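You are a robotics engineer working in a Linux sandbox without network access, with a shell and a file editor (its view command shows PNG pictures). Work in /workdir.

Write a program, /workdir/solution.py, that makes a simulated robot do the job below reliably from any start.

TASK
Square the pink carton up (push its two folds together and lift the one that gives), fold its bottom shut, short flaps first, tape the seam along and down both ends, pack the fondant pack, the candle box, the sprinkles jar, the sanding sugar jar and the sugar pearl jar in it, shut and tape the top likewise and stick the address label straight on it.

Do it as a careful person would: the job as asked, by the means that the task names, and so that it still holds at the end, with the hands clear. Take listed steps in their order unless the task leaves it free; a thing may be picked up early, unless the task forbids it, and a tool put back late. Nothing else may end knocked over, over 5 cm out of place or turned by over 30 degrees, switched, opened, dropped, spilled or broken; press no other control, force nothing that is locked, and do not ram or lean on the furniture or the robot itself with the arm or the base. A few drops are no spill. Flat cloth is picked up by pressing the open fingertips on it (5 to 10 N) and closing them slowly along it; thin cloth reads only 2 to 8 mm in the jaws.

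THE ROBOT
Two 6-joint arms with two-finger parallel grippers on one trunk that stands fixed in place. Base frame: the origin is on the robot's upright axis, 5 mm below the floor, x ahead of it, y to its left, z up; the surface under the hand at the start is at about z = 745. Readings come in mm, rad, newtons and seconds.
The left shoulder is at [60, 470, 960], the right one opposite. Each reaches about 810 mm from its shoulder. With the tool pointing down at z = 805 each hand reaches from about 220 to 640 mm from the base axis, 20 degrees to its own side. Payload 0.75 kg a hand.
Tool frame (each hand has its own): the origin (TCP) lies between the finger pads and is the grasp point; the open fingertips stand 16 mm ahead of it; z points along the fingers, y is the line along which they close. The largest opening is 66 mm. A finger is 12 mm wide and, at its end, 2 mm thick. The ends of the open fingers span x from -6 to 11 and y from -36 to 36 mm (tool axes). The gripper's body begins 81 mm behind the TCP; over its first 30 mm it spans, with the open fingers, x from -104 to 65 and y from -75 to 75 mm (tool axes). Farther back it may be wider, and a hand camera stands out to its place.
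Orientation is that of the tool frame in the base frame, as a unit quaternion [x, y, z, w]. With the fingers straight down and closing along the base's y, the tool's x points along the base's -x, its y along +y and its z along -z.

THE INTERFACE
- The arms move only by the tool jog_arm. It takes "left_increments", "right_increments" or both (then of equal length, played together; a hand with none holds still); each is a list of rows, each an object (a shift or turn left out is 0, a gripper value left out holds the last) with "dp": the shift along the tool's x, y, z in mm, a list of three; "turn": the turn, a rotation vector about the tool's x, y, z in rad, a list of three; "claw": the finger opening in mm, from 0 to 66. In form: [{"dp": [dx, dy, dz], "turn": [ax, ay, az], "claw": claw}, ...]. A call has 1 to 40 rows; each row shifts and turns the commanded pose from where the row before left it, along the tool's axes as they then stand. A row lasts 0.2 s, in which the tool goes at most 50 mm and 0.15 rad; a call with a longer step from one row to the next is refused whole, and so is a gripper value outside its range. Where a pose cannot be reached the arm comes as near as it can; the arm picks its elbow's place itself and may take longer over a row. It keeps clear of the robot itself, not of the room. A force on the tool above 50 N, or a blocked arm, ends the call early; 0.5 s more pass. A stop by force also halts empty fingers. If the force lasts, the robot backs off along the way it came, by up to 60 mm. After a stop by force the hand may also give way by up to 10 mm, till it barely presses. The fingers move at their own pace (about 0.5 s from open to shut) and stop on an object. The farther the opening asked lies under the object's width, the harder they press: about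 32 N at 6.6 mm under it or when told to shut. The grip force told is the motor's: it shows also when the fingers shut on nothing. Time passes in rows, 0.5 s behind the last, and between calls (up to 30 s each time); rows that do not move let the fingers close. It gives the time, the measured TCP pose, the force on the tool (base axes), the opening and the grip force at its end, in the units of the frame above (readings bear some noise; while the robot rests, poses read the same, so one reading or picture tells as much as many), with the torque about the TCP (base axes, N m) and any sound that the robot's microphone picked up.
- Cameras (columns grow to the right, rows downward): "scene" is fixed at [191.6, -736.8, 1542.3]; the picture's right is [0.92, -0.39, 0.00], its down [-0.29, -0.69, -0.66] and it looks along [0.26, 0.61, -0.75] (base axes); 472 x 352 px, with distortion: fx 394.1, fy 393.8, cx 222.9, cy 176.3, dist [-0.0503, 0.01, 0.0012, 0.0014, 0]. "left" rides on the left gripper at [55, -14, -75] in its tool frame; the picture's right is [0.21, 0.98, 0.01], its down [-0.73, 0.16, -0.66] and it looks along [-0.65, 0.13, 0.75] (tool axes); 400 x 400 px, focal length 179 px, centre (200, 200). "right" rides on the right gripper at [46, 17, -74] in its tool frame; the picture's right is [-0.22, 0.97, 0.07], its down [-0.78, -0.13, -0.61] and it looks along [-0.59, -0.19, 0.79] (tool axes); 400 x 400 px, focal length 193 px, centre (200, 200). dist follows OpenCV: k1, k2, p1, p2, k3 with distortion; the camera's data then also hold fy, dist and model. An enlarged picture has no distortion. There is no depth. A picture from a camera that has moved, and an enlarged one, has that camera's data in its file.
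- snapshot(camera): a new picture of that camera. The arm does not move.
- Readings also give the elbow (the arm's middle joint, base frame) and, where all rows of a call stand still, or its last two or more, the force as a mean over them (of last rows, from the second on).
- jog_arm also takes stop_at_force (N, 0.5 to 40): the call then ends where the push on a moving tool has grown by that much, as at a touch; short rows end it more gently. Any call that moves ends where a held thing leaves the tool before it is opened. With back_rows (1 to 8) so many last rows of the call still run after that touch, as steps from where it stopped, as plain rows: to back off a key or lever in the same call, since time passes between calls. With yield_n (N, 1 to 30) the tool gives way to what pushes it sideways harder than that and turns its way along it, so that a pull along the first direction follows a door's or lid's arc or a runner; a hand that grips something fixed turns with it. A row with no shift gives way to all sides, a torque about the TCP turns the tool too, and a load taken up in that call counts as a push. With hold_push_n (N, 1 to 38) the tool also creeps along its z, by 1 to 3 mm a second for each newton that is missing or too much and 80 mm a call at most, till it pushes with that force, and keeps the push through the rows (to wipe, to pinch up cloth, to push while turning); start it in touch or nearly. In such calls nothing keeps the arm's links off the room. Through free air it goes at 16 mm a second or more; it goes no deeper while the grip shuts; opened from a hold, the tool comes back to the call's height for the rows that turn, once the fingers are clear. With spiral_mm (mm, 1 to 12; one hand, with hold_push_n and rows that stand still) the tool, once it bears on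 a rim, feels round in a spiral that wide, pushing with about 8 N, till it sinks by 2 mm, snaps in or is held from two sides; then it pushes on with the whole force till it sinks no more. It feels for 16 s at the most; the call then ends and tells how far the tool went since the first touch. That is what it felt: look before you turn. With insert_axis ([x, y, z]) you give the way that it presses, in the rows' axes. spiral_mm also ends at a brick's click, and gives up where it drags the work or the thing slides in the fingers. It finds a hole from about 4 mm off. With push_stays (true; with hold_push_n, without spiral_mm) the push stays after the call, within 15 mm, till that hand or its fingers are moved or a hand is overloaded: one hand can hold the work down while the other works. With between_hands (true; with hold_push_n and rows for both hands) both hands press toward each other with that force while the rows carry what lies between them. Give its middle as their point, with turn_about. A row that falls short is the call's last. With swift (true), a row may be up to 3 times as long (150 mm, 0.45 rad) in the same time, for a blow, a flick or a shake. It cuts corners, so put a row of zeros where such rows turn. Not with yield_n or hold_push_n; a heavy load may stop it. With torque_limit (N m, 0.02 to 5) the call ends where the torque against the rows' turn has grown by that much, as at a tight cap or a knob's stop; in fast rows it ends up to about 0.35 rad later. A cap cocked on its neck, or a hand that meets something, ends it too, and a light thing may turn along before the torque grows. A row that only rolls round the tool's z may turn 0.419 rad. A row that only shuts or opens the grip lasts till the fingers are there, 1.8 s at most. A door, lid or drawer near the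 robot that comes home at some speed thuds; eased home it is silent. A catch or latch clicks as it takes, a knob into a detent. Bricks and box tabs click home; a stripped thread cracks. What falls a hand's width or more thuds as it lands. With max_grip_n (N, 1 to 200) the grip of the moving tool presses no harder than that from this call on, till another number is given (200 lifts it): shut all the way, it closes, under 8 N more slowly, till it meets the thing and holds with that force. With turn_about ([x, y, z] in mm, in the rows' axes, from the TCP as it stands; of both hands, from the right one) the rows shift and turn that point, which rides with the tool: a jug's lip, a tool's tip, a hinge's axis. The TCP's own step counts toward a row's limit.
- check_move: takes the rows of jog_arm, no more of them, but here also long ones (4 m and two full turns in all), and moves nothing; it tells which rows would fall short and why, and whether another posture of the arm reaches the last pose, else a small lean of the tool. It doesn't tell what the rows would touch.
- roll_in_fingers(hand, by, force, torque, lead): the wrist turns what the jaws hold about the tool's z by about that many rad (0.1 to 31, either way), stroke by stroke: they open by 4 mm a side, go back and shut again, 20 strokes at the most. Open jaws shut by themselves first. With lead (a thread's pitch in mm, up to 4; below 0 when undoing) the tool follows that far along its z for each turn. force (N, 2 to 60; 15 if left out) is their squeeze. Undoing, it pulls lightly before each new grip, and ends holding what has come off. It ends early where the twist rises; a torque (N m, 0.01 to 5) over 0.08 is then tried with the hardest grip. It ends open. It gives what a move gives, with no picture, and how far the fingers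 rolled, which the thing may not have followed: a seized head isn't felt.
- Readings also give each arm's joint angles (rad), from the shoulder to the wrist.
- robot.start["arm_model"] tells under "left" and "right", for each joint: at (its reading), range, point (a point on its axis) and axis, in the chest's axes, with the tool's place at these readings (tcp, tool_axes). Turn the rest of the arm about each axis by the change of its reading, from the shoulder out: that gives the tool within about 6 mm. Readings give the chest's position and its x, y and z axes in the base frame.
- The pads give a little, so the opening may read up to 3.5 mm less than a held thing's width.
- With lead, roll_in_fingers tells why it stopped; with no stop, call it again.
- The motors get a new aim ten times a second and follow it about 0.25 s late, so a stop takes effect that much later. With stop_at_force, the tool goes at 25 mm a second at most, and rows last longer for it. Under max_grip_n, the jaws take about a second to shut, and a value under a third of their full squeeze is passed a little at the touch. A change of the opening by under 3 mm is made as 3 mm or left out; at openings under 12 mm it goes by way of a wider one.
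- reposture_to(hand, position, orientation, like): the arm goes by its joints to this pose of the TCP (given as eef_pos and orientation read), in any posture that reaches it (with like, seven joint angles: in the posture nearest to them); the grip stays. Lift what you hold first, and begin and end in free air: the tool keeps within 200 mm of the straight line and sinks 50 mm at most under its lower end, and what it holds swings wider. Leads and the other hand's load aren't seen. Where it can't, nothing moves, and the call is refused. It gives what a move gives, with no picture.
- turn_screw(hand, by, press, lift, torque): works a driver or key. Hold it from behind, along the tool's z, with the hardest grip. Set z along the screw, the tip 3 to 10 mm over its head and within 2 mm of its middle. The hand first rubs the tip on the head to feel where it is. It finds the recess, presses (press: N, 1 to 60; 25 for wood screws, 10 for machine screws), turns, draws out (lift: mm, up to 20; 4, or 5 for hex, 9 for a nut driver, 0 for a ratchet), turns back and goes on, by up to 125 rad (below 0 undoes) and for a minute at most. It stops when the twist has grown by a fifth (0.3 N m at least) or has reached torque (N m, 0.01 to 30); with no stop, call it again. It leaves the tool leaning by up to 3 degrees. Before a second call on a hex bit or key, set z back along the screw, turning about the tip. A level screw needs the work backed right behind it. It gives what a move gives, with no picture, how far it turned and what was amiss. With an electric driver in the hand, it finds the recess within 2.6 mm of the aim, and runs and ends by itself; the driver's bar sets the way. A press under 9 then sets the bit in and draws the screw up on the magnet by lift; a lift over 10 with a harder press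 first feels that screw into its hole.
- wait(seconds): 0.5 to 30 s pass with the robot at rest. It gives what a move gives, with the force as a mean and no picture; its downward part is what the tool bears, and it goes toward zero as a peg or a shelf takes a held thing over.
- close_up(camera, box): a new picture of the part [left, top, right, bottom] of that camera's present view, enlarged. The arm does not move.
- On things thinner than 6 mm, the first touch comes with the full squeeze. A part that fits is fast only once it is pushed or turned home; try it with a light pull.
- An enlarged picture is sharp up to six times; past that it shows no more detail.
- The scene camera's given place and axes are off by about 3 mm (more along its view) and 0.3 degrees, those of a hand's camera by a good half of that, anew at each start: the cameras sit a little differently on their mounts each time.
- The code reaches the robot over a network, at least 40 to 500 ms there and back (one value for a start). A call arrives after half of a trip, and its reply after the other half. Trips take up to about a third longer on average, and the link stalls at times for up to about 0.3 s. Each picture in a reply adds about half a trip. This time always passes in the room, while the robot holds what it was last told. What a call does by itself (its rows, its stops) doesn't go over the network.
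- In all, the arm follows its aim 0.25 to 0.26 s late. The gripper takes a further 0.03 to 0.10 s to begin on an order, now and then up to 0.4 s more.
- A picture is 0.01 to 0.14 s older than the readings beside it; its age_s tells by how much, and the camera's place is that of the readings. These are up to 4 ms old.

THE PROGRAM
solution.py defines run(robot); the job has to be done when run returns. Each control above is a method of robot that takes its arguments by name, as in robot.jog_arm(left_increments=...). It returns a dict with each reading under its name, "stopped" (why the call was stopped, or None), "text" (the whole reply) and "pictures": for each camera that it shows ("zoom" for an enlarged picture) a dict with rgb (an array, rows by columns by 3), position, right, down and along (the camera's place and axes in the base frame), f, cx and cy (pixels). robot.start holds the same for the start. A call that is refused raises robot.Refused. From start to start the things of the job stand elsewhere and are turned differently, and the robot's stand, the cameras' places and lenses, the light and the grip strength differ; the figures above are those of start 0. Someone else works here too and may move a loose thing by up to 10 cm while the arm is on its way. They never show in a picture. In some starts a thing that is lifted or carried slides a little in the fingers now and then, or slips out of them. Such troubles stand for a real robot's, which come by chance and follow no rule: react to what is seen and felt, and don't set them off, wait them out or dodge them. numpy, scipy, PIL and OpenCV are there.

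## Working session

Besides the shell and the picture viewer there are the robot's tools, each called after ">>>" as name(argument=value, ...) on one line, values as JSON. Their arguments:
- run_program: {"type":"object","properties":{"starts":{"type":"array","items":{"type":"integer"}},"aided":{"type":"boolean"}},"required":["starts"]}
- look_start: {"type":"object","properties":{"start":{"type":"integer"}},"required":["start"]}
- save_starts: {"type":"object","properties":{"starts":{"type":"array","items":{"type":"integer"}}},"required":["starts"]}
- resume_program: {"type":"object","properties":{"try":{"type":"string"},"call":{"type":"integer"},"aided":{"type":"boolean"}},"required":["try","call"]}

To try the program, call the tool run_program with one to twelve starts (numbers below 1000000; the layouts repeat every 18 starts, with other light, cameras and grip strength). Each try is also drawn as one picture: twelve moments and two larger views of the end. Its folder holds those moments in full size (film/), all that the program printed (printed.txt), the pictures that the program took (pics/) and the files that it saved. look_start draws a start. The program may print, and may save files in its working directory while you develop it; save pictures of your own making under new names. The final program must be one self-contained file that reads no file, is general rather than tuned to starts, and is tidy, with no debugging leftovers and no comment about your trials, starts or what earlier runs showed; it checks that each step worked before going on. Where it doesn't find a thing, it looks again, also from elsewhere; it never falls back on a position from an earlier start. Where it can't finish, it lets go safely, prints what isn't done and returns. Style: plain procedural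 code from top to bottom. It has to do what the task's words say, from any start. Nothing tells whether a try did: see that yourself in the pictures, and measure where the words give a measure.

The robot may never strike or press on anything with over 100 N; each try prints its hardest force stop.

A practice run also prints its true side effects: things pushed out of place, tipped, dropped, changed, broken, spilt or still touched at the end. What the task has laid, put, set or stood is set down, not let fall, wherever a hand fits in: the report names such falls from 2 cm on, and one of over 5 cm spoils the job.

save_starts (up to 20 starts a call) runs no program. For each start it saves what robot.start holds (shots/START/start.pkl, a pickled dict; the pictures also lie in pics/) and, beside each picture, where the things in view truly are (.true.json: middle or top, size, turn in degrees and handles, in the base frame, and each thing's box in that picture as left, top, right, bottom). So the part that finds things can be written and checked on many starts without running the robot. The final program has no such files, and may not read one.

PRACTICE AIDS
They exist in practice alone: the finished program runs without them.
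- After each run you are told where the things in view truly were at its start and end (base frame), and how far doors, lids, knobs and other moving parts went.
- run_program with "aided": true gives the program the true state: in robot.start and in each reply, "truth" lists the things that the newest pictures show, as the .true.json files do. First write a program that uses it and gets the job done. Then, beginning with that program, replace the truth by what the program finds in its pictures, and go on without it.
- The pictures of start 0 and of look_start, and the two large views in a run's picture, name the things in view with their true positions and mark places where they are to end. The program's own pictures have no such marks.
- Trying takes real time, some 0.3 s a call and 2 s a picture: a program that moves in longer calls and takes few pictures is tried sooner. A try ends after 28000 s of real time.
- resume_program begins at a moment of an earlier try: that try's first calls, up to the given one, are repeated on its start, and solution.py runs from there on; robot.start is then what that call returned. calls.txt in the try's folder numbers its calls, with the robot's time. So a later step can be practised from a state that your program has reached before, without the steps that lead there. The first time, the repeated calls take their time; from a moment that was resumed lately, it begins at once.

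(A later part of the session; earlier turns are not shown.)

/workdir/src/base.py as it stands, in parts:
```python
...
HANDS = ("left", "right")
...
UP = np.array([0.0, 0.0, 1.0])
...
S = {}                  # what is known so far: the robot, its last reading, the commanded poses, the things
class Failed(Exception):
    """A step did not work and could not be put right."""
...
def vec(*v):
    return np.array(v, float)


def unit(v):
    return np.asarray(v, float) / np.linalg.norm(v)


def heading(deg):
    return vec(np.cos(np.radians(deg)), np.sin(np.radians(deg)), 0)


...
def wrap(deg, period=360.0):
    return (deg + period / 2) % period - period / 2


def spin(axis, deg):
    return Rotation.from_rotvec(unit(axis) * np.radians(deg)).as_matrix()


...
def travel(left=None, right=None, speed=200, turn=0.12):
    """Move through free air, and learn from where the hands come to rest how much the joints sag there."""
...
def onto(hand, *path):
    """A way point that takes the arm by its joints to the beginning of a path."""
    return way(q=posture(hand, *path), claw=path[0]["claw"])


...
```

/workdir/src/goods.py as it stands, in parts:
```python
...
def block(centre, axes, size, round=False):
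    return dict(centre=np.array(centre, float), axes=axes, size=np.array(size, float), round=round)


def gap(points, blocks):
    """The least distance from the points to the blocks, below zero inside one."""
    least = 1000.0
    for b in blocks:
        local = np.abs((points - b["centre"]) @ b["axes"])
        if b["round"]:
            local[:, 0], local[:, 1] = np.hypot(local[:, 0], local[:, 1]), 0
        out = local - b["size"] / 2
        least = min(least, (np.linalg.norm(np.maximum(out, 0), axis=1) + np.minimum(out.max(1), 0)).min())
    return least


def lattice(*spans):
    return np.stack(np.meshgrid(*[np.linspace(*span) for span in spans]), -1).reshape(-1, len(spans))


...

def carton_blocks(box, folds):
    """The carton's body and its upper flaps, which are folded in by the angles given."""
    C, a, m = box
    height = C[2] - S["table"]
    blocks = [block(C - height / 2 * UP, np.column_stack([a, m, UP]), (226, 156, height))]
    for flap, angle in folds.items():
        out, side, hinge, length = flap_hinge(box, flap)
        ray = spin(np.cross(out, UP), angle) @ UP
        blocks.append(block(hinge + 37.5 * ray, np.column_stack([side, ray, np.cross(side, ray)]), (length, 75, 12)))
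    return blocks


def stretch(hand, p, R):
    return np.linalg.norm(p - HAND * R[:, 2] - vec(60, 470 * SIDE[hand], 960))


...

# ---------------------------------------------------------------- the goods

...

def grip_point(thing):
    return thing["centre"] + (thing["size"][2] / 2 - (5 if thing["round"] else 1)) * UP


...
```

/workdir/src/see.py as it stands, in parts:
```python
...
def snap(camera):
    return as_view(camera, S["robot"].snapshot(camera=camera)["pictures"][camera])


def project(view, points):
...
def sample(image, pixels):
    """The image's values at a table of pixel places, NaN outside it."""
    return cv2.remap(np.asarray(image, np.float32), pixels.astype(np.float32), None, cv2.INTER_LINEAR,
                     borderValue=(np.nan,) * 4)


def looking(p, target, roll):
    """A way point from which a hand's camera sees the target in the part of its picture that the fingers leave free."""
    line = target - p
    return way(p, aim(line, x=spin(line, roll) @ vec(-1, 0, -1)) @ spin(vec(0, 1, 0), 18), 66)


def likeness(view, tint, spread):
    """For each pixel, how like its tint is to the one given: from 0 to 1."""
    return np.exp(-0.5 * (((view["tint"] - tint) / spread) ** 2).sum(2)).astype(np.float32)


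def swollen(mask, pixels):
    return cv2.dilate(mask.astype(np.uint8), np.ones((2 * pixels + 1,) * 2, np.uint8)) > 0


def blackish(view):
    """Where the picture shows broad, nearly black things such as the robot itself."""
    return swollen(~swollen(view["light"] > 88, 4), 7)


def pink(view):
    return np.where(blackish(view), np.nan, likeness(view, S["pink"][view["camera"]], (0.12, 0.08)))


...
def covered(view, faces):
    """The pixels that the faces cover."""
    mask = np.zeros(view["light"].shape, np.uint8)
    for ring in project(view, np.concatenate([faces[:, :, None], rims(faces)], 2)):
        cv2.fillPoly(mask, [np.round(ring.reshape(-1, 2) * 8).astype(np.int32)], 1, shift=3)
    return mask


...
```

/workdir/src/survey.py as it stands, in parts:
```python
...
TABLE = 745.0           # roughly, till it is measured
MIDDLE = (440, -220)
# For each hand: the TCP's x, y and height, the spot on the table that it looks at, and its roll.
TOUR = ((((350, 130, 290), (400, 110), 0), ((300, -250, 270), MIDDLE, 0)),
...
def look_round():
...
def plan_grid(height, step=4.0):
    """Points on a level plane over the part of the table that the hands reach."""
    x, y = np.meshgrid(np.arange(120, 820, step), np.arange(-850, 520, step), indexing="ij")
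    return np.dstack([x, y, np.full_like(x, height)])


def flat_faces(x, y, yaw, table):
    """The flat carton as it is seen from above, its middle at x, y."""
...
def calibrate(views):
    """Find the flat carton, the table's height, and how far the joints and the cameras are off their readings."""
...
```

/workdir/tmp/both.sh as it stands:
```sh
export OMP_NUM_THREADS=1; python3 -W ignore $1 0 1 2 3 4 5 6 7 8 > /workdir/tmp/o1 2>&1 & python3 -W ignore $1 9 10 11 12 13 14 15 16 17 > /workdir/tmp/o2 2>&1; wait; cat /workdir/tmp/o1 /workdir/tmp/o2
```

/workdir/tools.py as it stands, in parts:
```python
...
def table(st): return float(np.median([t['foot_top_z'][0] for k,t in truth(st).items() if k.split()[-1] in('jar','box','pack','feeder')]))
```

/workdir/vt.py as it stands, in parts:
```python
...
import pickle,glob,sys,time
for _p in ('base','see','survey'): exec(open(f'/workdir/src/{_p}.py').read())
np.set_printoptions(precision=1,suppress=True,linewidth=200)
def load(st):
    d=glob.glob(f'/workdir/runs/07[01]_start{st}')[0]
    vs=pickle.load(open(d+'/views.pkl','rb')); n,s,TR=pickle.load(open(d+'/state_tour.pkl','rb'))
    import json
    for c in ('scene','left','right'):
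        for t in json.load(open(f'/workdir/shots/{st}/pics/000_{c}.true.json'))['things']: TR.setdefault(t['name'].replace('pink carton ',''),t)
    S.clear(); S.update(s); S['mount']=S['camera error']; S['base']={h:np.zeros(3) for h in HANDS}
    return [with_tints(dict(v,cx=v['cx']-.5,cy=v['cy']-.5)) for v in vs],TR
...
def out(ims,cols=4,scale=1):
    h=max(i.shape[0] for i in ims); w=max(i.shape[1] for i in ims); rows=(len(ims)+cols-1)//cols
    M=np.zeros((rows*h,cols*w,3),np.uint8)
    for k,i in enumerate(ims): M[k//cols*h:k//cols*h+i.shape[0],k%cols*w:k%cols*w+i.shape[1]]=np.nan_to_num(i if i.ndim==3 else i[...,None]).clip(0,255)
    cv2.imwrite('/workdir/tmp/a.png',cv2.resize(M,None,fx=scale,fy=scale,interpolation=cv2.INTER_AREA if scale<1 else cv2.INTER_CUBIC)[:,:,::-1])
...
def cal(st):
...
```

```bash
cd /workdir && cat > src/things.py <<'E'


# ---------------------------------------------------------------- finding the things on the table

# The colour, shape, usual size and spread of the size of each thing.
KINDS = {"label": ("white", "sheet", (114, 76, 74.5), (0.01, 0.01, 1)), "gun": ("blue", "gun", (128, 22, 40), (0.01, 1, 1)),
         "fondant pack": ("green", "box", (76, 45, 32), (5, 4, 3)), "candle box": ("yellow", "box", (79, 42, 25), (5, 4, 3)),
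         "red jar": ("red", "jar", (45, 45, 69), (3, 0.01, 6)), "blue jar": ("blue", "jar", (45, 45, 69), (3, 0.01, 6)),
         "white jar": ("white", "jar", (45, 45, 69), (3, 0.01, 6))}


def coloured(view, colour):
    """Where a picture shows a colour. The carton's pink tells the camera's colour cast."""
    cast = S["pink"][view["camera"]] - (0.32, 0.06)
    red, blue = np.moveaxis(view["tint"] - cast, -1, 0)
    wood = S["wood"][view["camera"]] - cast
    mask = {"red": (red > 0.62) & (blue > -0.3), "blue": blue - red > 0.4, "green": (red < -0.1) & (blue < -0.1),
            "yellow": (np.abs(red - 0.1) < 0.18) & (blue < min(wood[1] - 0.22, -0.6)),
            "white": (np.hypot(red, blue) < 0.12) & (view["light"] > 0.8 * S["bright"][view["camera"]])}[colour]
    mask = (mask & (view["light"] > 55)).astype(np.uint8)
    for patch in cv2.findContours(cv2.morphologyEx(mask, cv2.MORPH_CLOSE, np.ones((5, 5))), cv2.RETR_LIST, cv2.CHAIN_APPROX_SIMPLE)[0]:
        if colour in ("green", "yellow"):
            cv2.fillConvexPoly(mask, cv2.convexHull(patch), 1)
    if colour == "white":
        mask = cv2.morphologyEx(mask, cv2.MORPH_CLOSE, np.ones((5, 5)))
    return mask.astype(np.float32)


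def prisms(shape, length, width, height):
    """The parts of a thing that bear its colour: each one's outline from above, its foot and its top."""
    square, circle = vec((1, 1), (-1, 1), (-1, -1), (1, -1)) / 2, 0.51 * np.array([heading(deg)[:2] for deg in range(0, 360, 30)])
    return {"sheet": [(square * (length, width), height - 0.2, height)], "box": [(square * (length, width), 0, height)],
            "jar": [(circle * length, height - 14, height)],
            "gun": [(square * (length, width) + (4, 0), 18, height), (circle * 75 + (132, 27), 54, 55)]}[shape]


def thing_faces(shape, x, y, yaw, *size):
    faces = []
    for ring, foot, top in prisms(shape, *size):
        low, high = np.insert(ring, 2, foot, 1), np.insert(ring, 2, top, 1)
        faces += [(low[i - 1], low[i], high[i], high[i - 1]) for i in range(len(ring))]
        faces += [(high[i], high[i + 1], high[-i - 2], high[-i - 1]) for i in range(len(ring) // 2 - 1)]
    return np.array(faces) @ spin(UP, yaw).T + (x, y, S["table"])


def seek(name, views):
    """Look for a thing in the views. Gives its place, turn and size, or None."""
    colour, shape, size, spread = KINDS[name]
    last = S["seen"].get(name)
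    if last is not None:
        size, spread = last[3:], (0.01, 0.01, 0.01)
    grid, maps = plan_grid(S["table"] + size[2] - 3), [coloured(view, colour) for view in views]
    plans = np.array([sample(np.where(blackish(view) & (shown == 0) & (name != "label"), np.nan, shown), project(view, grid))
                      for view, shown in zip(views, maps)])
    plan = np.float32(np.nansum(plans, 0) / (np.isfinite(plans).sum(0) + 0.2))
    allowed = S["top"] if last is None else np.linalg.norm(grid[..., :2] - last[:2], axis=2) < 140
    places = []
    for yaw in range(-90, {"jar": -89, "gun": 270}.get(shape, 90), 10):
        body = np.zeros((101, 101), np.uint8)
        for ring, _, _ in prisms(shape, *size):
            cv2.fillConvexPoly(body, np.int32(400 + 2 * ring @ spin(UP, yaw)[1::-1, :2].T), 1, shift=3)
        border = swollen(body, 4) & ~swollen(body, 1)
        score = allowed * cv2.filter2D(plan, -1, np.float32(body / body.sum() - border / border.sum()), borderType=cv2.BORDER_CONSTANT)
        places.append((score.max(), *grid.reshape(-1, 3)[score.argmax(), :2], yaw))
    score, *place = max(places)

    def scene(numbers):
        faces = thing_faces(shape, *numbers)
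        return [(view, faces) for view in views]

    numbers, doubt, agree = fit(scene, np.r_[place, size], np.r_[8, 8, 0.01 if shape == "jar" else 8, spread], maps, (6, 4, 3, 2))
    S["dbg"] = score, doubt, agree
    return numbers


def find_table(views):
    """Note the table's tint, and which points of the plan lie on the table."""
    grid, plans = plan_grid(S["table"]), []
    S["wood"], S["bright"] = {}, {}
    for camera in S["pink"]:
        own = [view for view in views if view["camera"] == camera]
        seen = np.vstack([sample(np.dstack([view["tint"], view["light"], pink(view)]), project(view, grid[45:110:2, 60:270:2])) for view in own])
        S["wood"][camera], S["bright"][camera] = np.median(seen[seen[..., 3] < 0.3][:, :2], 0), np.median(seen[seen[..., 3] > 0.7][:, 2])
        plans += [sample(pink(view) + likeness(view, S["wood"][camera], (0.07, 0.12)), project(view, grid)) for view in own]
    bare = np.nansum(plans, 0) / (np.isfinite(plans).sum(0) + 0.5) > 0.45
    count, labels, stats, _ = cv2.connectedComponentsWithStats(swollen(~swollen(~bare, 3), 3).astype(np.uint8))
    top = np.zeros(bare.shape, np.uint8)
    cv2.fillConvexPoly(top, cv2.convexHull(cv2.findNonZero(np.uint8(labels == 1 + stats[1:, 4].argmax()))), 1)
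    S["top"], S["bare"] = top > 0, bare
E
sed -i "s/('base','see','survey')/('base','see','survey','things')/" vt.py
cat > tmp/t1.py <<'E'
exec(open('/workdir/vt.py').read())
N={'fondant pack':'fondant pack','candle box':'candle box','red jar':'sprinkles jar','blue jar':'sanding sugar jar','white jar':'sugar pearl jar','label':'address label','gun':'blue tape gun'}
def err(k,n,TR):
    t=TR[N[k]]; c=t['handles'][0] if k=='gun' else t['centre']
    return np.r_[n[:2]-c[:2],0 if 'jar' in k else wrap(n[2]-t['yaw']-90*(k=='label'),360 if k=='gun' else 180),n[3:]-(KINDS[k][2] if k in('gun','label') else t['size'])]
if __name__=='__main__':
  for st in map(int,sys.argv[1:]):
    vs,TR=cal(st); find_table(vs); S['seen']={}; R=[]
    for k in KINDS: n=seek(k,vs); R.append(np.r_[err(k,n,TR),100*S['dbg'][0],S['dbg'][2].sum()])
    pickle.dump((R,S['top'],S['bare']),open(f'/workdir/tmp/t1_{st}.pkl','wb'))
E
cat > tmp/t2.py <<'E'
exec(open('/workdir/vt.py').read())
D=[pickle.load(open(f'/workdir/tmp/t1_{st}.pkl','rb')) for st in range(18)]; A=np.array([d[0] for d in D])
for i,k in enumerate(KINDS): print(k,np.median(A[:,i],0),A[:,i].min(0),A[:,i,:6].max(0),np.flatnonzero(abs(A[:,i,:6]).max(1)>4))
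out([np.dstack([d[1]*200,d[2]*200,d[2]*0])[::-1,::-1] for d in D],5,.8)
E
time sh tmp/both.sh tmp/t1.py; python3 tmp/t2.py
```

```text
label [   1.1   -0.3   -0.3    0.     0.     0.8   62.4 1286. ] [ -0.7  -1.7  -1.1  -0.   -0.   -0.7  48.8 830. ] [3.2 0.5 0.7 0.  0.  2.2] []
gun [  -0.9    0.3    0.    -0.    -2.2    3.6   45.5 2716. ] [  -2.4   -4.7   -1.    -0.    -4.2   -1.5   38.9 2005. ] [ 2.3  2.2  1.9  0.  -0.3  5.4] [ 3  8  9 10 12 17]
fondant pack [   1.4   -0.    -0.4   -2.4   -1.8   -0.3   74.2 1063. ] [ -0.5  -3.7  -1.9  -4.3  -3.8  -2.5  55.3 572. ] [ 5.5  1.   0.9 -0.4 -0.5  1.6] [ 5 10 15]
candle box [  1.4  -0.2  -0.   -1.5  -1.1  -0.5  41.5 703. ] [ -1.1  -4.8  -3.2  -9.   -2.7  -2.8  17.7 421. ] [ 4.4  1.4  0.5 -0.  -0.2  3.7] [ 4  8 11 12]
red jar [   0.9   -0.     0.    -1.8    0.     0.1   79.8 3528.5] [  -0.9   -3.     0.    -2.7   -3.    -2.    63.7 1664. ] [ 3.5  0.7  0.  -0.8  3.   1.7] []
blue jar [   1.2   -0.1    0.    -1.1    0.    -1.3   72.1 2704. ] [  -0.6   -1.5    0.    -1.9   -3.    -4.3   50.6 1794. ] [ 6.7  1.   0.  -0.   3.   1. ] [5 9]
white jar [   0.7   -0.3    0.     0.1    0.    -0.9   75.4 2862.5] [  -2.3 -262.3    0.    -0.7   -3.    -2.8   53.   893. ] [279.3   0.7   0.   20.8   3.    1.3] [5 9]
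real	0m29.684s
user	0m55.192s
sys	0m0.817s
```

View /workdir/tmp/a.png

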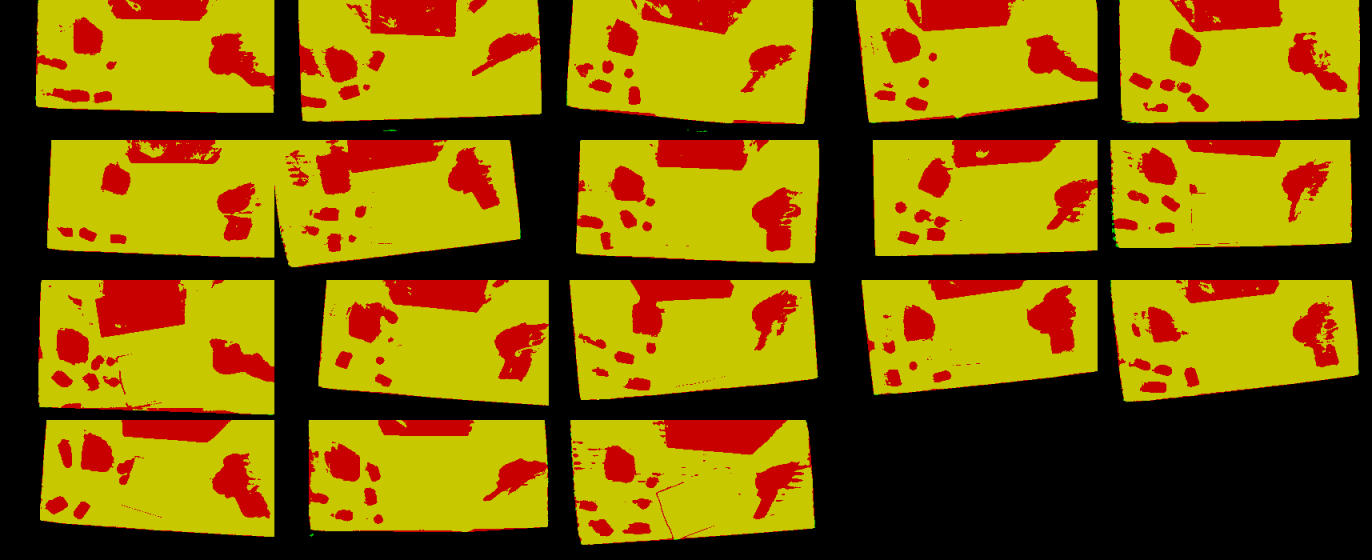

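```bash
cd /workdir && cat tmp/open.py tmp/open2.py; for r in 021 051 063 064 065; do echo "--- $r"; sed -n '/^def run(robot)/,/^_run=run/p' runs/${r}_start6/solution.py | grep -v '^$' | grep -v _run; done; cat dry.py
```

```text
def run(robot):
    dev_begin(robot); S['robot'].n=14; S['offset']=OFF6; [take_stock(h) for h in HANDS]
    peek(vec(430,-150,760),300); O,F,th=true_carton(); a,b,n=F.T; T=738.5; C=vec(*O[:2],T); a=unit(a*vec(1,1,0)); b=np.cross(UP,a)
    RL=aim(slant(a,PL),x=-b); RR=aim(slant(-a,PITCH),x=-b)
    L=lambda s,z,f=0,d=0: way(C+s*a+z*UP-RL@vec(0,0,TIP),RL,0,f*a-d*UP)
    Rr=lambda s,z,f=0,d=0: way(C+s*a+z*UP-RR@vec(0,-34,TIP),RR,66,np.r_[-f*a-d*UP,np.cross(RR@vec(0,-.034,.016),-f*a)])
    def pk(tag): rep(tag); peek(C+80*a+50*UP,230); t=TR.get('left wall'); log('   wall',t['now'],t['n'],TR['back wall']['now'],'tips',[np.array([a,b,UP])@(pose(h)[0]+pose(h)[1]@v-C) for h,v in zip(HANDS,(vec(0,0,16),vec(0,-34,16)))])
    travel(left=[onto('left',L(-128,100)),L(-128,20)],right=[onto('right',Rr(275,100)),Rr(275,20)])
    move(left=[L(-116,12),L(-116,1,0,2)],right=[Rr(275,10),Rr(275,HT)],speed=30); pk('down')
    move(left=L(-116,1,2,2),right=Rr(254,HT,2),speed=30); pk('at'); mark('at')
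    for h in HANDS: S['robot'].close_up(camera=h,box=[60,80,260,280])
    for f in (2,5,8,11,14):
        move(left=[L(-116,1,min(f,9),3)]*2,right=[Rr(253,HT+20,f)]*2,speed=30); pk(f)
        if TR['left wall']['now']>4: break
def run(robot):
    dev_at(robot,68,27,'at')
    O,F,th=true_carton(); a,b,n=F.T; T=738.5; C=vec(*O[:2],T); a=unit(a*vec(1,1,0)); b=np.cross(UP,a)
    def L(s,z,f=0,d=0,pitch=50):
        R=aim(slant(a,pitch),x=-b); return way(C+s*a+z*UP-R@vec(0,0,TIP),R,0,f*a-d*UP)
    def arc(t,f,pitch=81,d=0,ds=0,dz=0):
        R=aim(slant(-a,pitch),x=-b); r=spin(b,-t)@a; push=-f*unit(220*a+150*r)-d*UP
        return way(C+(110+ds)*a+150*r+(dz-1)*UP-R@vec(0,-34,TIP),R,66,np.r_[push,np.cross(R@vec(0,.034 if d else -.034,.016),push)])
    def pk(tag): rep(tag); peek(C+40*a+70*UP,250)
    move(left=L(-110,1,9,3),right=arc(10,12),speed=30); pk(10)
    move(left=[L(-110,1,7,3,p) for p in (49,48,47)],right=[arc(t,7) for t in (25,40,55)],speed=60); pk(55)
    move(left=[L(-110,1,7,3,p) for p in (45,42)],right=[arc(t,7) for t in (70,85)],speed=60); pk(85); mark('85')
    move(left=L(-110,1,7,3,41),right=arc(100,7),speed=60); pk(100); mark('100')
    move(right=arc(100,3,90,18,dz=-3),speed=60); pk('press')
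    move(left=[L(-150,10,pitch=41),L(-260,120,pitch=45)],speed=80); pk('off')
    move(right=[arc(t,0,90,14,ds=t-100,dz=-3) for t in (110,120)],speed=40); pk(120)
    move(right=[arc(t,0,90,8,ds=t-100,dz=-3) for t in (135,150)],speed=40); pk(150)
    move(right=[arc(t,0,90,0,ds=50) for t in (135,120,105,90)]+[arc(90,0,90,ds=70,dz=40)],speed=40); pk('free')
--- 021
def run(robot):
    dev_at(robot,18,32,'pinch'); T=S['T']
    peek(vec(430,-120,800),300)
    O,F,th=true_carton(); a,b,n=F.T; d=np.cos(np.radians(th))*a+np.sin(np.radians(th))*n
    G=O+150*d-40*a+1.5*n-b*(125-8)
    R=aim(b,x=a); R0=spin(a,-20)@R
    move(right=[way(vec(330,-330,980)),way(q=posture('right',G-50*R0[:,2]+60*UP,R0),claw=50),way(G-50*R0[:,2])]); rep(); log(S['aim']['right'])
    move(right=way(G),speed=60); rep(); S['robot'].snapshot(camera='right')
    move(right=way(claw=0)); rep(); mark('pinch')
    E=O+125.5*b; last=0
    for deg in (30,60,90):
        move(right=[way(E+spin(a,-t)@(G-E)-b*t*2.4+UP*t*0.15,spin(a,-max(t,20))@R) for t in np.arange(last+10,deg+1,10)],speed=80); last=deg
        rep(deg,'right'); log(S['aim']['right']); peek(vec(430,-120,850),300)
    mark('held')
def run(robot):
    import traceback
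    except Exception as e:
        log('EXC',repr(e)[:300],[(f.name,f.lineno) for f in traceback.extract_tb(e.__traceback__)][1:],traceback.extract_tb(e.__traceback__)[1].line[:80])
--- 051
def run(robot):
    dev_begin(robot,44,'returned'); T=S['T']; robot=S['robot']
    C,a,m=frame(); K=C-66*UP; W=vec(410,-185,0)
    def hold(h,t,tilt,z,gap=0,f=0):
        pitch=tilt*(45 if h=='left' else 8)
        Q=spin(m,-t); e=-SIDE[h]*m; R=Q@aim(e*np.cos(np.radians(pitch))-UP*np.sin(np.radians(pitch)),x=a if h=='left' else UP); k=K+(W-K)*t/180
        return way(vec(k[0],k[1],z)-(78+gap)*e-TIP*R[:,2],R,0 if h=='left' else 66,push=f*e)
    w={h:[hold(h,0,1,K[2],40),hold(h,0,1,K[2]),hold(h,0,1,K[2],0,10),hold(h,0,0,T+200,0,10)]+[hold(h,t,0,T+200,0,10) for t in range(30,181,30)]+[hold(h,180,-1,T+110,0,10),hold(h,180,-1,T+66,0,10)] for h in HANDS}
    travel(**{h:onto(h,hold(h,0,1,K[2]+80,70),*w[h]) for h in HANDS}); travel(**{h:w[h][0] for h in HANDS})
    for i,j in ((1,4),(4,10),(10,12)):
        log(move(**{h:w[h][i:j] for h in HANDS},speed=80,turn=.1)); rep(); peek((K+W+K[2]*UP)/2,280)
    move(**{h:[hold(h,180,-1,T+70),hold(h,180,-1,T+90,60)] for h in HANDS}); peek(W+850*UP,200); mark('upright')
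    travel(**{h:way(aimed(h)[0]+120*UP) for h in HANDS})
    for kind in ('long','short'):
        C,a,m=frame()
        def drag(h,t,f=0,r=48):
            o,half,dz=(SIDE[h]*m,75,0) if kind=='long' else (-SIDE[h]*a,110,-3.5)
            R=aim(-UP-(m-.4*a if h=='left' else -.6*m),x=-UP); s,c=np.sin(np.radians(t)),np.cos(np.radians(t))
            return way(C+(half+r*s-4*c)*o+(dz+r*c+3*s)*UP-TIP*R[:,2],R,0,push=f*(c*o-s*UP))
        w={h:[drag(h,*k) for k in ((-40,0,70),(-10,1,55),(30,3),(60,5),(80,6),(100,8))] for h in HANDS}
        travel(**{h:onto(h,dict(w[h][0],p=w[h][0]['p']+45*UP),*w[h]) for h in HANDS}); travel(**{h:w[h][0] for h in HANDS}); rep(); peek(C,220)
        log(move(**w,speed=60)); rep(); peek(C,220)
        move(**{h:[drag(h,60),way(drag(h,60)['p']+70*UP)] for h in HANDS},speed=80); peek(C,220); mark(kind)
def run(robot):
    import traceback
    except Exception as e:
        log('EXC',repr(e)[:300],[(f.name,f.lineno) for f in traceback.extract_tb(e.__traceback__)][1:],traceback.extract_tb(e.__traceback__)[1].line[:80])
--- 063
def run(robot):
    dev_begin(robot,61,'taped'); C,a,m=frame(); T=S['table']; robot=S['robot']
    L=vec(582,206,T+74.5); e=heading(10)
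    def lab():
        t=TR['address label']; f=TR['label feeder']; log('   label',t['centre'],t['yaw'],t['tilt'],t['foot_top_z'],t['n'],'feeder',f['centre'],f['yaw'])
    R=aim(slant(e,20),x=np.cross(UP,e)); p=L-42*e-TIP*R[:,2]
    travel(left=[way(aimed('left')[0]+vec(0,100,50)),onto('left',way(p-60*e+60*UP,R,30),way(p,R)),way(p-40*e)]); robot.snapshot(camera='left'); mark('look')
    move(left=way(p),speed=50); rep('','left'); robot.snapshot(camera='left')
    move(left=[way(claw=0),way()]); rep('','left'); peek(L,150); lab(); mark('pinch')
    move(left=way(p-30*e+5*UP),speed=40); rep('','left'); peek(L,150); lab()
    move(left=way(p-110*e+30*UP),speed=40); rep('','left'); peek(L-80*e,150); lab(); robot.snapshot(camera='left')
    travel(left=way(p-130*e+110*UP-150*m)); peek(aimed('left')[0]+50*e,150); lab(); robot.snapshot(camera='left'); mark('held')
def run(robot):
    import traceback
    except Exception as e:
        log('EXC',repr(e)[:300],[(f.name,f.lineno) for f in traceback.extract_tb(e.__traceback__)][1:],traceback.extract_tb(e.__traceback__)[1].line[:80])
--- 064
def run(robot):
    dev_begin(robot,63,'held'); box=C,a,m=see_carton(); T=S['table']; robot=S['robot']; log(C,a)
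    def lab():
        t=TR['address label']; log('   label',np.array([a,m,UP])@(t['centre']-C),t['yaw']+90-bearing(a),t['tilt'],t['foot_top_z'],t['n'])
    R=aim(slant(a,25),x=m)
    def at(s,h): return way(C+s*a+30*m+(3+h)*UP,R)
    def pk(): rep(); peek(C,150); lab()
    travel(left=[onto('left',at(-36,100),at(-56,12)),at(-36,70)]); pk(); mark('over')
    move(left=[at(-40,55),at(-51,30)],speed=40); pk()
    move(left=[at(-56,13)],speed=40); pk(); robot.snapshot(camera='left'); mark('laid')
    Rr=aim(0.3*m-UP,x=m)
    def press(s,d,f): return way(C+s*a+d*m+3*UP-TIP*Rr[:,2],Rr,0,-f*UP)
    travel(right=[onto('right',raised(press(35,30,0),60),press(35,30,0)),raised(press(35,30,0),15)])
    move(right=[press(35,30,8),press(35,30,8)],speed=40); pk(); robot.snapshot(camera='right'); mark('pressed')
    move(left=[way(claw=10),way()]); pk()
    move(left=[at(-90,20)],speed=40); pk(); robot.snapshot(camera='right'); mark('out')
def run(robot):
    import traceback
    except Exception as e:
        log('EXC',repr(e)[:300],[(f.name,f.lineno) for f in traceback.extract_tb(e.__traceback__)][1:],traceback.extract_tb(e.__traceback__)[1].line[:80])
--- 065
def run(robot):
    dev_begin(robot,64,'out'); box=C,a,m=frame(); T=S['table']; robot=S['robot']; log(C,a)
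    def lab():
        t=TR['address label']; log('   label',np.array([a,m,UP])@(t['centre']-C),t['yaw']+90-bearing(a),t['tilt'],t['foot_top_z'],t['n'])
    def pk(): rep('','right'); peek(C,150); lab()
    Rr=aim(-UP,x=-a)
    def press(s,d,f): return way(C+s*a+d*m+3*UP-TIP*Rr[:,2],Rr,44,-f*UP)
    move(right=[way(),way(aimed('right')[0]+30*UP)])
    travel(left=way(aimed('left')[0]+vec(0,200,120)),right=onto('right',raised(press(20,30,0),20)))
    for s in (45,22,0,-22,-45):
        move(right=[raised(press(s,30,0),16),raised(press(s,30,0),0),press(s,30,10),press(s,30,10),raised(press(s,30,0),0),raised(press(s,30,0),16)],speed=50); pk()
    travel(right=way(aimed('right')[0]+vec(-30,0,100))); robot.snapshot(camera='right'); pk(); mark('done')
def run(robot):
    import traceback
    except Exception as e:
        log('EXC',repr(e)[:300],[(f.name,f.lineno) for f in traceback.extract_tb(e.__traceback__)][1:],traceback.extract_tb(e.__traceback__)[1].line[:80])
"""dry.py run call : play solution.py on an ideal robot from that moment (truth frozen)"""
import sys,os,runpy,copy,shutil
sys.path.insert(0,'/workdir')
from tools import *
run,call=int(sys.argv[1]),int(sys.argv[2])
if call:
    R=recs(run); tr={}; pics={}
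    rd=next((R[n][3] for n in sorted(R,key=lambda n:(n>call,abs(n-call))) if 'left_eef_pos' in R[n][3]))
    last=next((R[n][3] for n in sorted(R,key=lambda n:(n>call+1,abs(n-call))) if R[n][3].get('truth')),{})
else: rd=start(run); last={'truth':[dict(t) for t in truth(run).values()]}; rd['truth']=last['truth']
P=start(6)['pictures']
class Fake:
    class Refused(Exception): pass
    def __init__(s): s.start=copy.deepcopy(rd); s.r=copy.deepcopy(rd); s.r.pop('pictures',None); s.r.pop('truth',None)
    def jog_arm(s,**k):
        G=g['run'].__globals__; s.r=dict(s.r,stopped=None,text='')
        for h in HANDS:
            p,Rm=G['S']['command'][h]; q=np.delete(np.array(s.r[h+'_joint angles']),2)
            for row in k.get(h+'_increments',[]):
                if np.linalg.norm(row['dp'])>50 or np.linalg.norm(row['turn'])>.15: raise s.Refused(str(row))
                p=p+Rm@row['dp']; Rm=Rm@rotmat(row['turn']); q=joints_for(h,p,Rm,q)
                if 'claw' in row: s.r[h+'_gripper_width']=row['claw']
            s.r[h+'_eef_pos']=p; s.r[h+'_orientation']=Rotation.from_matrix(Rm).as_quat(); s.r[h+'_joint angles']=np.insert(q,2,0)
        return s.r
    def wait(s,**k): return s.r
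    def snapshot(s,camera,**k): return dict(pictures={camera:P[camera]},truth=copy.deepcopy(last.get('truth')))
    def close_up(s,camera,**k): return dict(pictures={'zoom':P[camera]},truth=copy.deepcopy(last.get('truth')))
shutil.rmtree('/tmp/dry',ignore_errors=True); os.makedirs('/tmp/dry'); os.chdir('/tmp/dry')
g=runpy.run_path('/workdir/solution.py'); g['run'](Fake())
L=open('log.txt').read().split('\n'); print('\n'.join(L if len(sys.argv)>3 else [l for l in L if l.startswith('EXC')]) or 'dry ok')
```

```bash
cd /workdir && python3 - <<'E'
s=open('src/goods.py').read()
room=s[:s.index('# ---------------------------------------------------------------- the goods')].rstrip()+'\n'
i=room.index('def gap('); j=room.index('def lattice')
room=room[:i]+'''def gaps(points, blocks):
    """The distance from each point to the nearest of the blocks, below zero inside one."""
    least = np.full(points.shape[:-1], 1000.0)
    for b in blocks:
        local = np.abs((points - b["centre"]) @ b["axes"])
        if b["round"]:
            local[..., 0], local[..., 1] = np.hypot(local[..., 0], local[..., 1]), 0
        out = local - b["size"] / 2
        least = np.minimum(least, np.linalg.norm(np.maximum(out, 0), axis=-1) + np.minimum(out.max(-1), 0))
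    return least


'''+room[j:]
i=room.index('def carton_blocks'); j=room.index('def stretch')
cb=room[i:j]; room=room[:i]+room[j:]
open('src/room.py','w').write(room)
open('src/goods.py','w').write('\n\n'+s[s.index('# ---------------------------------------------------------------- the goods'):].replace('def grip_point',cb+'def grip_point'))

s=open('src/things.py').read()
s=s.replace('''KINDS = {"label"''','''KINDS = {"leaflet": ("white", "sheet", (40, 420, 2), (0.01, 0.01, 0.01)),
         "label"''').replace("(128, 22, 40), (0.01, 1, 1)","(128, 20, 43.5), (0.01, 0.01, 0.01)").replace("(4, 0), 18, height","(4, 0), 14.5, height")
s=s.replace('''def seek(name, views):
    """Look for a thing in the views. Gives its place, turn and size, or None."""''','''def note(name, numbers):
    """Keep a thing's place, turn and size, and the room that it takes."""
    numbers[2] = numbers[2] if name == "gun" else wrap(numbers[2], 180)
    S["seen"][name] = numbers
    foot, axes, (length, width, height) = vec(*numbers[:2], S["table"]), spin(UP, numbers[2]), numbers[3:]
    middle, size = {"leaflet": ((50, 0, 130), (10, 420, 297)), "label": ((14, 0, 37.5), (142, 120, 75)),
                    "gun": ((150, 17, 29), (194, 125, 58))}.get(name, ((0, 0, height / 2), (length + 1.5, width + 1.5, height)))
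    S["things"][name] = block(foot + axes @ middle, axes @ spin(vec(0, 1, 0), 26 * (name == "leaflet")), size, "jar" in name)
    if name == "gun":
        S["things"]["handle"] = block(foot + 29 * UP, axes, (122, 22, 30))


def seek(name, views, within=140):
    """Look for a thing in the views, so far from where it was last seen. Tells whether it was found."""''')
s=s.replace('''    allowed = S["top"] if last is None else np.linalg.norm(grid[..., :2] - last[:2], axis=2) < 140
''','''    allowed = S["top"] & (last is None or np.linalg.norm(grid[..., :2] - last[:2], axis=2) < within)
    if colour == "white" and name != "leaflet":
        allowed &= gaps(grid, [S["things"]["leaflet"]]) > 25
''')
s=s.replace('''    S["dbg"] = score, doubt, agree
    return numbers
''','''    S["dbg"] = score, doubt, agree
    seen_log(name, numbers, score, doubt, agree)
    if score < 0.12 or doubt[:2].max() > 4 + 9 * (name == "leaflet"):
        return False
    note(name, numbers)
    return True
''')
s=s.replace('''    S["top"], S["bare"] = top > 0, bare
''','''    S["top"] = top > 0
    S["edge"] = grid[S["top"] & (np.abs(grid[..., 1] - WORK_Y) < 30)][:, 0].min()


def on_table(points):
    """How far the points lie inside the table's edge."""
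    inside = 4 * cv2.distanceTransform(np.uint8(S["top"]), cv2.DIST_L2, 5)
    return np.nan_to_num(sample(inside, (points[None, :, 1::-1] - plan_grid(0)[0, 0, 1::-1]) / 4)[0])


def survey():
    views, S["flat"] = calibrate(look_round())
    for hand in HANDS:
        S["aim"][hand] = S["aim"][hand] + S["offset"][hand]
        S["command"][hand] = S["command"][hand][0] + S["base"][hand], S["command"][hand][1]
    find_table(views)
    S.update({"seen": {}, "things": {}, "carton blocks": [], "work": vec(max(415, S["edge"] + 147), WORK_Y, S["table"])})
    for name in KINDS:
        if not seek(name, views):
            raise Failed(f"the {name} is not to be seen")
''')
open('src/things.py','w').write(s)
s=open('src/survey.py').read()
s=s.replace("MIDDLE = (440, -220)","MIDDLE = (440, -220)\nWORK_Y, WORK_YAW = -165, -15        # where the carton stands while it is shut and packed")
open('src/survey.py','w').write(s)
s=open('vt.py').read().replace("('base','see','survey','things')","('base','room','see','survey','things','carton')")+"def seen_log(*a): pass\ndef carton_log(*a): print(*a)\n"
open('vt.py','w').write(s)
E
cat > src/carton.py <<'E'


# ---------------------------------------------------------------- seeing the carton

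FLAPS = ("near", "left", "far", "right")


def tube_faces(folds, corner=90, open_below=True):
    """The carton about its middle: x along the seam, z along the tube; the upper flaps are folded in as given."""
    side = 78.5 * heading(corner)
    corners = [vec(-113.5, 0, 0) - side, vec(-113.5, 0, 0) + side, vec(113.5, 0, 0) + side, vec(113.5, 0, 0) - side]
    faces = []
    for i, fold in enumerate(folds):
        p, q, hinge = corners[i], corners[(i + 1) % 4], (48, 52)[i % 2] * UP
        along = unit(q - p)
        ray, low = 76 * spin(along, fold) @ UP, hinge + (74 if open_below else 2) * UP
        faces += [(p - low, q - low, q + hinge, p + hinge),
                  hinge + np.array([p + 5 * along, q - 5 * along, q - 5 * along + ray, p + 5 * along + ray])]
    return np.array(faces)


def lying_faces(x, y, yaw, corner):
    """The carton lying on a long wall, whose middle is at x, y."""
    faces = tube_faces((0, 0, 0, 0), corner) + 78.5 * heading(corner)
    return faces @ np.array([heading(yaw), UP, heading(yaw + 90)]) + (x, y, S["table"])


def standing_faces(x, y, yaw, corner, *folds):
    return tube_faces(folds, corner, S["height"] > 150) @ spin(UP, yaw).T + (x, y, S["table"] + S["height"] - 50.5)


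def match_carton(shape, first, spread, cameras=HANDS + ("scene",)):
    """Fit shape(numbers) to the pink in new pictures. Gives the numbers and how well they fit, from 0 to 1."""
    views, first, spread = [snap(camera) for camera in cameras], np.array(first, float), np.array(spread, float)
    maps = [pink(view) for view in views]
    gains = [np.nan_to_num(shown - 0.4) / (covered(view, shape(*first)).sum() + 3000) for view, shown in zip(views, maps)]

    def overlap(change):
        faces = shape(*first + spread * change)
        return sum(gain[covered(view, faces) > 0].sum() for view, gain in zip(views, gains)) - 0.002 * change @ change

    change = np.zeros(len(first))
    best = overlap(change)
    for step in np.repeat((1.0, 0.5, 0.25), 4):
        for trial in np.vstack([np.eye(len(first)), -np.eye(len(first))]):
            score = overlap(change + step * trial)
            if score > best:
                best, change = score, change + step * trial

    def scene(numbers):
        faces = shape(*numbers)
        return [(view, faces) for view in views]

    numbers, doubt, agree = fit(scene, first + spread * change, spread / 2, maps, (8, 5, 4, 3, 2))
    masks = [covered(view, shape(*numbers)) > 0 for view in views]
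    inside = np.concatenate([shown[mask] for shown, mask in zip(maps, masks)])
    around = np.concatenate([shown[swollen(mask, 10) & ~swollen(mask, 3)] for shown, mask in zip(maps, masks)])
    carton_log(shape, numbers, views, np.nanmean(inside), np.nanmean(around), agree)
    return numbers, np.nanmean(inside) - np.nanmean(around)


def stand_back(hands=HANDS):
    """Take the hands up and aside, to where their cameras see the work place."""
    places = {"left": vec(330, 130, 290), "right": vec(260, -380, 300)}
    travel(**{hand: onto(hand, looking(places[hand] + S["table"] * UP, S["work"] + vec(0, -30, 60), 0)) for hand in hands})


def see_flat_carton():
    S["flat"], quality = match_carton(lambda *numbers: flat_faces(*numbers, S["table"]), S["flat"], (25, 25, 8))
    return quality


def see_carton(folds=None, cameras=HANDS + ("scene",)):
    """The middle between the upper hinges of the standing carton, the way along its seam and the way to the left."""
    first = np.r_[S["standing"][:3], 90, S["standing"][4:] if folds is None else folds]
    S["standing"], quality = match_carton(standing_faces, first, (25, 25, 8, 3, 12, 12, 12, 12), cameras)
    if quality < 0.4:
        raise Failed("the carton does not stand as it should")
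    x, y, yaw = S["standing"][:3]
    return vec(x, y, S["table"] + S["height"]), heading(yaw), heading(yaw + 90)
E
sed -i "s/S\['seen'\]={}; R=\[\]/S['seen']={}; S['things']={}; R=[]/; s/n=seek(k,vs);/seek(k,vs); n=S['seen'][k];/; s/S\['bare'\]/gaps(plan_grid(S['table']+10),S['things'].values())>0/" tmp/t1.py
python3 - <<'E'
s=open('/workdir/tmp/t1.py').read()
s=s.replace("    t=TR[N[k]];","    if k=='leaflet': print(st,n[:3],S['edge']); return np.zeros(6)\n    t=TR[N[k]];")
open('/workdir/tmp/t1.py','w').write(s)
E
sh tmp/both.sh tmp/t1.py | tr '\n' ' '; python3 tmp/t2.py | tail -7; cat tmp/lay.py | head -30
```

```text
0 [ 739.6 -269.5   -1.4] 264.0 1 [ 661.7 -172.1   -2.4] 224.0 2 [ 703.1 -155.4  -10.6] 220.0 3 [ 695.6 -187.1    4. ] 232.0 4 [ 693.3 -180.6    3.4] 212.0 5 [ 719.3 -346.6   -0.5] 252.0 6 [703.9 -74.2   8.4] 252.0 7 [ 695.6 -252.2   -2.1] 220.0 8 [ 719.2 -356.5    4.5] 248.0 9 [ 768.5 -155.5   -4.6] 284.0 10 [ 582.7 -190.7    9. ] 168.0 11 [ 698.8 -269.3   -6.2] 236.0 12 [ 739.6 -174.6    2.8] 256.0 13 [ 765.6 -253.7    7.9] 280.0 14 [ 763.  -196.3   10.4] 260.0 15 [ 744.6 -324.4   -2.2] 272.0 16 [ 761.4 -237.3   -0.7] 260.0 17 [ 796.5 -417.6    0.7] 224.0 label [   1.1   -0.3   -0.3    0.     0.     0.8   62.4 1286. ] [ -0.7  -1.7  -1.1  -0.   -0.   -0.7  48.8 830. ] [3.2 0.5 0.7 0.  0.  2.2] []
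gun [  -1.    -0.1    0.1   -0.    -0.    -0.    46.9 2653. ] [  -2.3   -4.2   -0.9   -0.    -0.    -0.    39.5 1893. ] [1.9 1.6 1.7 0.  0.  0. ] [ 3 10]
fondant pack [   1.4   -0.    -0.4   -2.4   -1.8   -0.3   74.2 1063. ] [ -0.5  -3.7  -1.9  -4.3  -3.8  -2.5  55.3 572. ] [ 5.5  1.   0.9 -0.4 -0.5  1.6] [ 5 10 15]
candle box [  1.4  -0.2  -0.   -1.5  -1.1  -0.5  41.5 703. ] [ -1.1  -4.8  -3.2  -9.   -2.7  -2.8  17.7 421. ] [ 4.4  1.4  0.5 -0.  -0.2  3.7] [ 4  8 11 12]
red jar [   0.9   -0.     0.    -1.8    0.     0.1   79.8 3528.5] [  -0.9   -3.     0.    -2.7   -3.    -2.    63.7 1664. ] [ 3.5  0.7  0.  -0.8  3.   1.7] []
blue jar [   1.2   -0.1    0.    -1.1    0.    -1.3   72.1 2704. ] [  -0.6   -1.5    0.    -1.9   -3.    -4.3   50.6 1794. ] [ 6.7  1.   0.  -0.   3.   1. ] [5 9]
white jar [   0.7   -0.1    0.     0.1    0.    -0.9   75.4 2862.5] [ -2.3  -2.6   0.   -0.7  -3.   -2.8  50.6 893. ] [5.6 0.7 0.  1.  3.  1.3] [5]
import sys; sys.path.insert(0,'/workdir')
from tools import *
ims=[]
for st in range(18):
    t=truth(st); s=start(st); T=table(st)
    O=vec(0,0,T); u=vec(0,-1,0); v=vec(1,0,0); sc=3.6
    im=rect(s['pictures']['scene'],O,u,v,(-480,850),(100,880),sc,0)
    for h in HANDS:
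        b=rect(s['pictures'][h],O,u,v,(-480,850),(100,880),sc,0); k=(im.max(2)<75)&(b.max(2)>75); im[k]=b[k]
    px=lambda P:(int((480-P[1])/sc),int((880-P[0])/sc))
    def box(c,yaw,L,W,col):
        a=heading(yaw);m=np.cross(UP,a); cv2.polylines(im,[np.array([px(vec(*c)+i*L/2*a+j*W/2*m) for i,j in((1,1),(1,-1),(-1,-1),(-1,1))])],True,col,1)
    if 'label feeder' in t: box(t['label feeder']['centre'],t['label feeder']['yaw'],120,118,(0,255,255))
    if 'address label' in t: box(t['address label']['centre'],t['address label']['yaw'],76,114,(0,255,255))
    box((390,-60,0),-15,226,156,(0,255,0))
    for x in (200,300): cv2.line(im,px((x,100)),px((x,-200)),(255,255,0),1)
    cv2.putText(im,str(st),(3,15),0,.6,(255,0,0),2); ims.append(im)
out(np.vstack([np.hstack((ims+[ims[0]*0]*2)[i:i+4]) for i in range(0,20,4)]))
```

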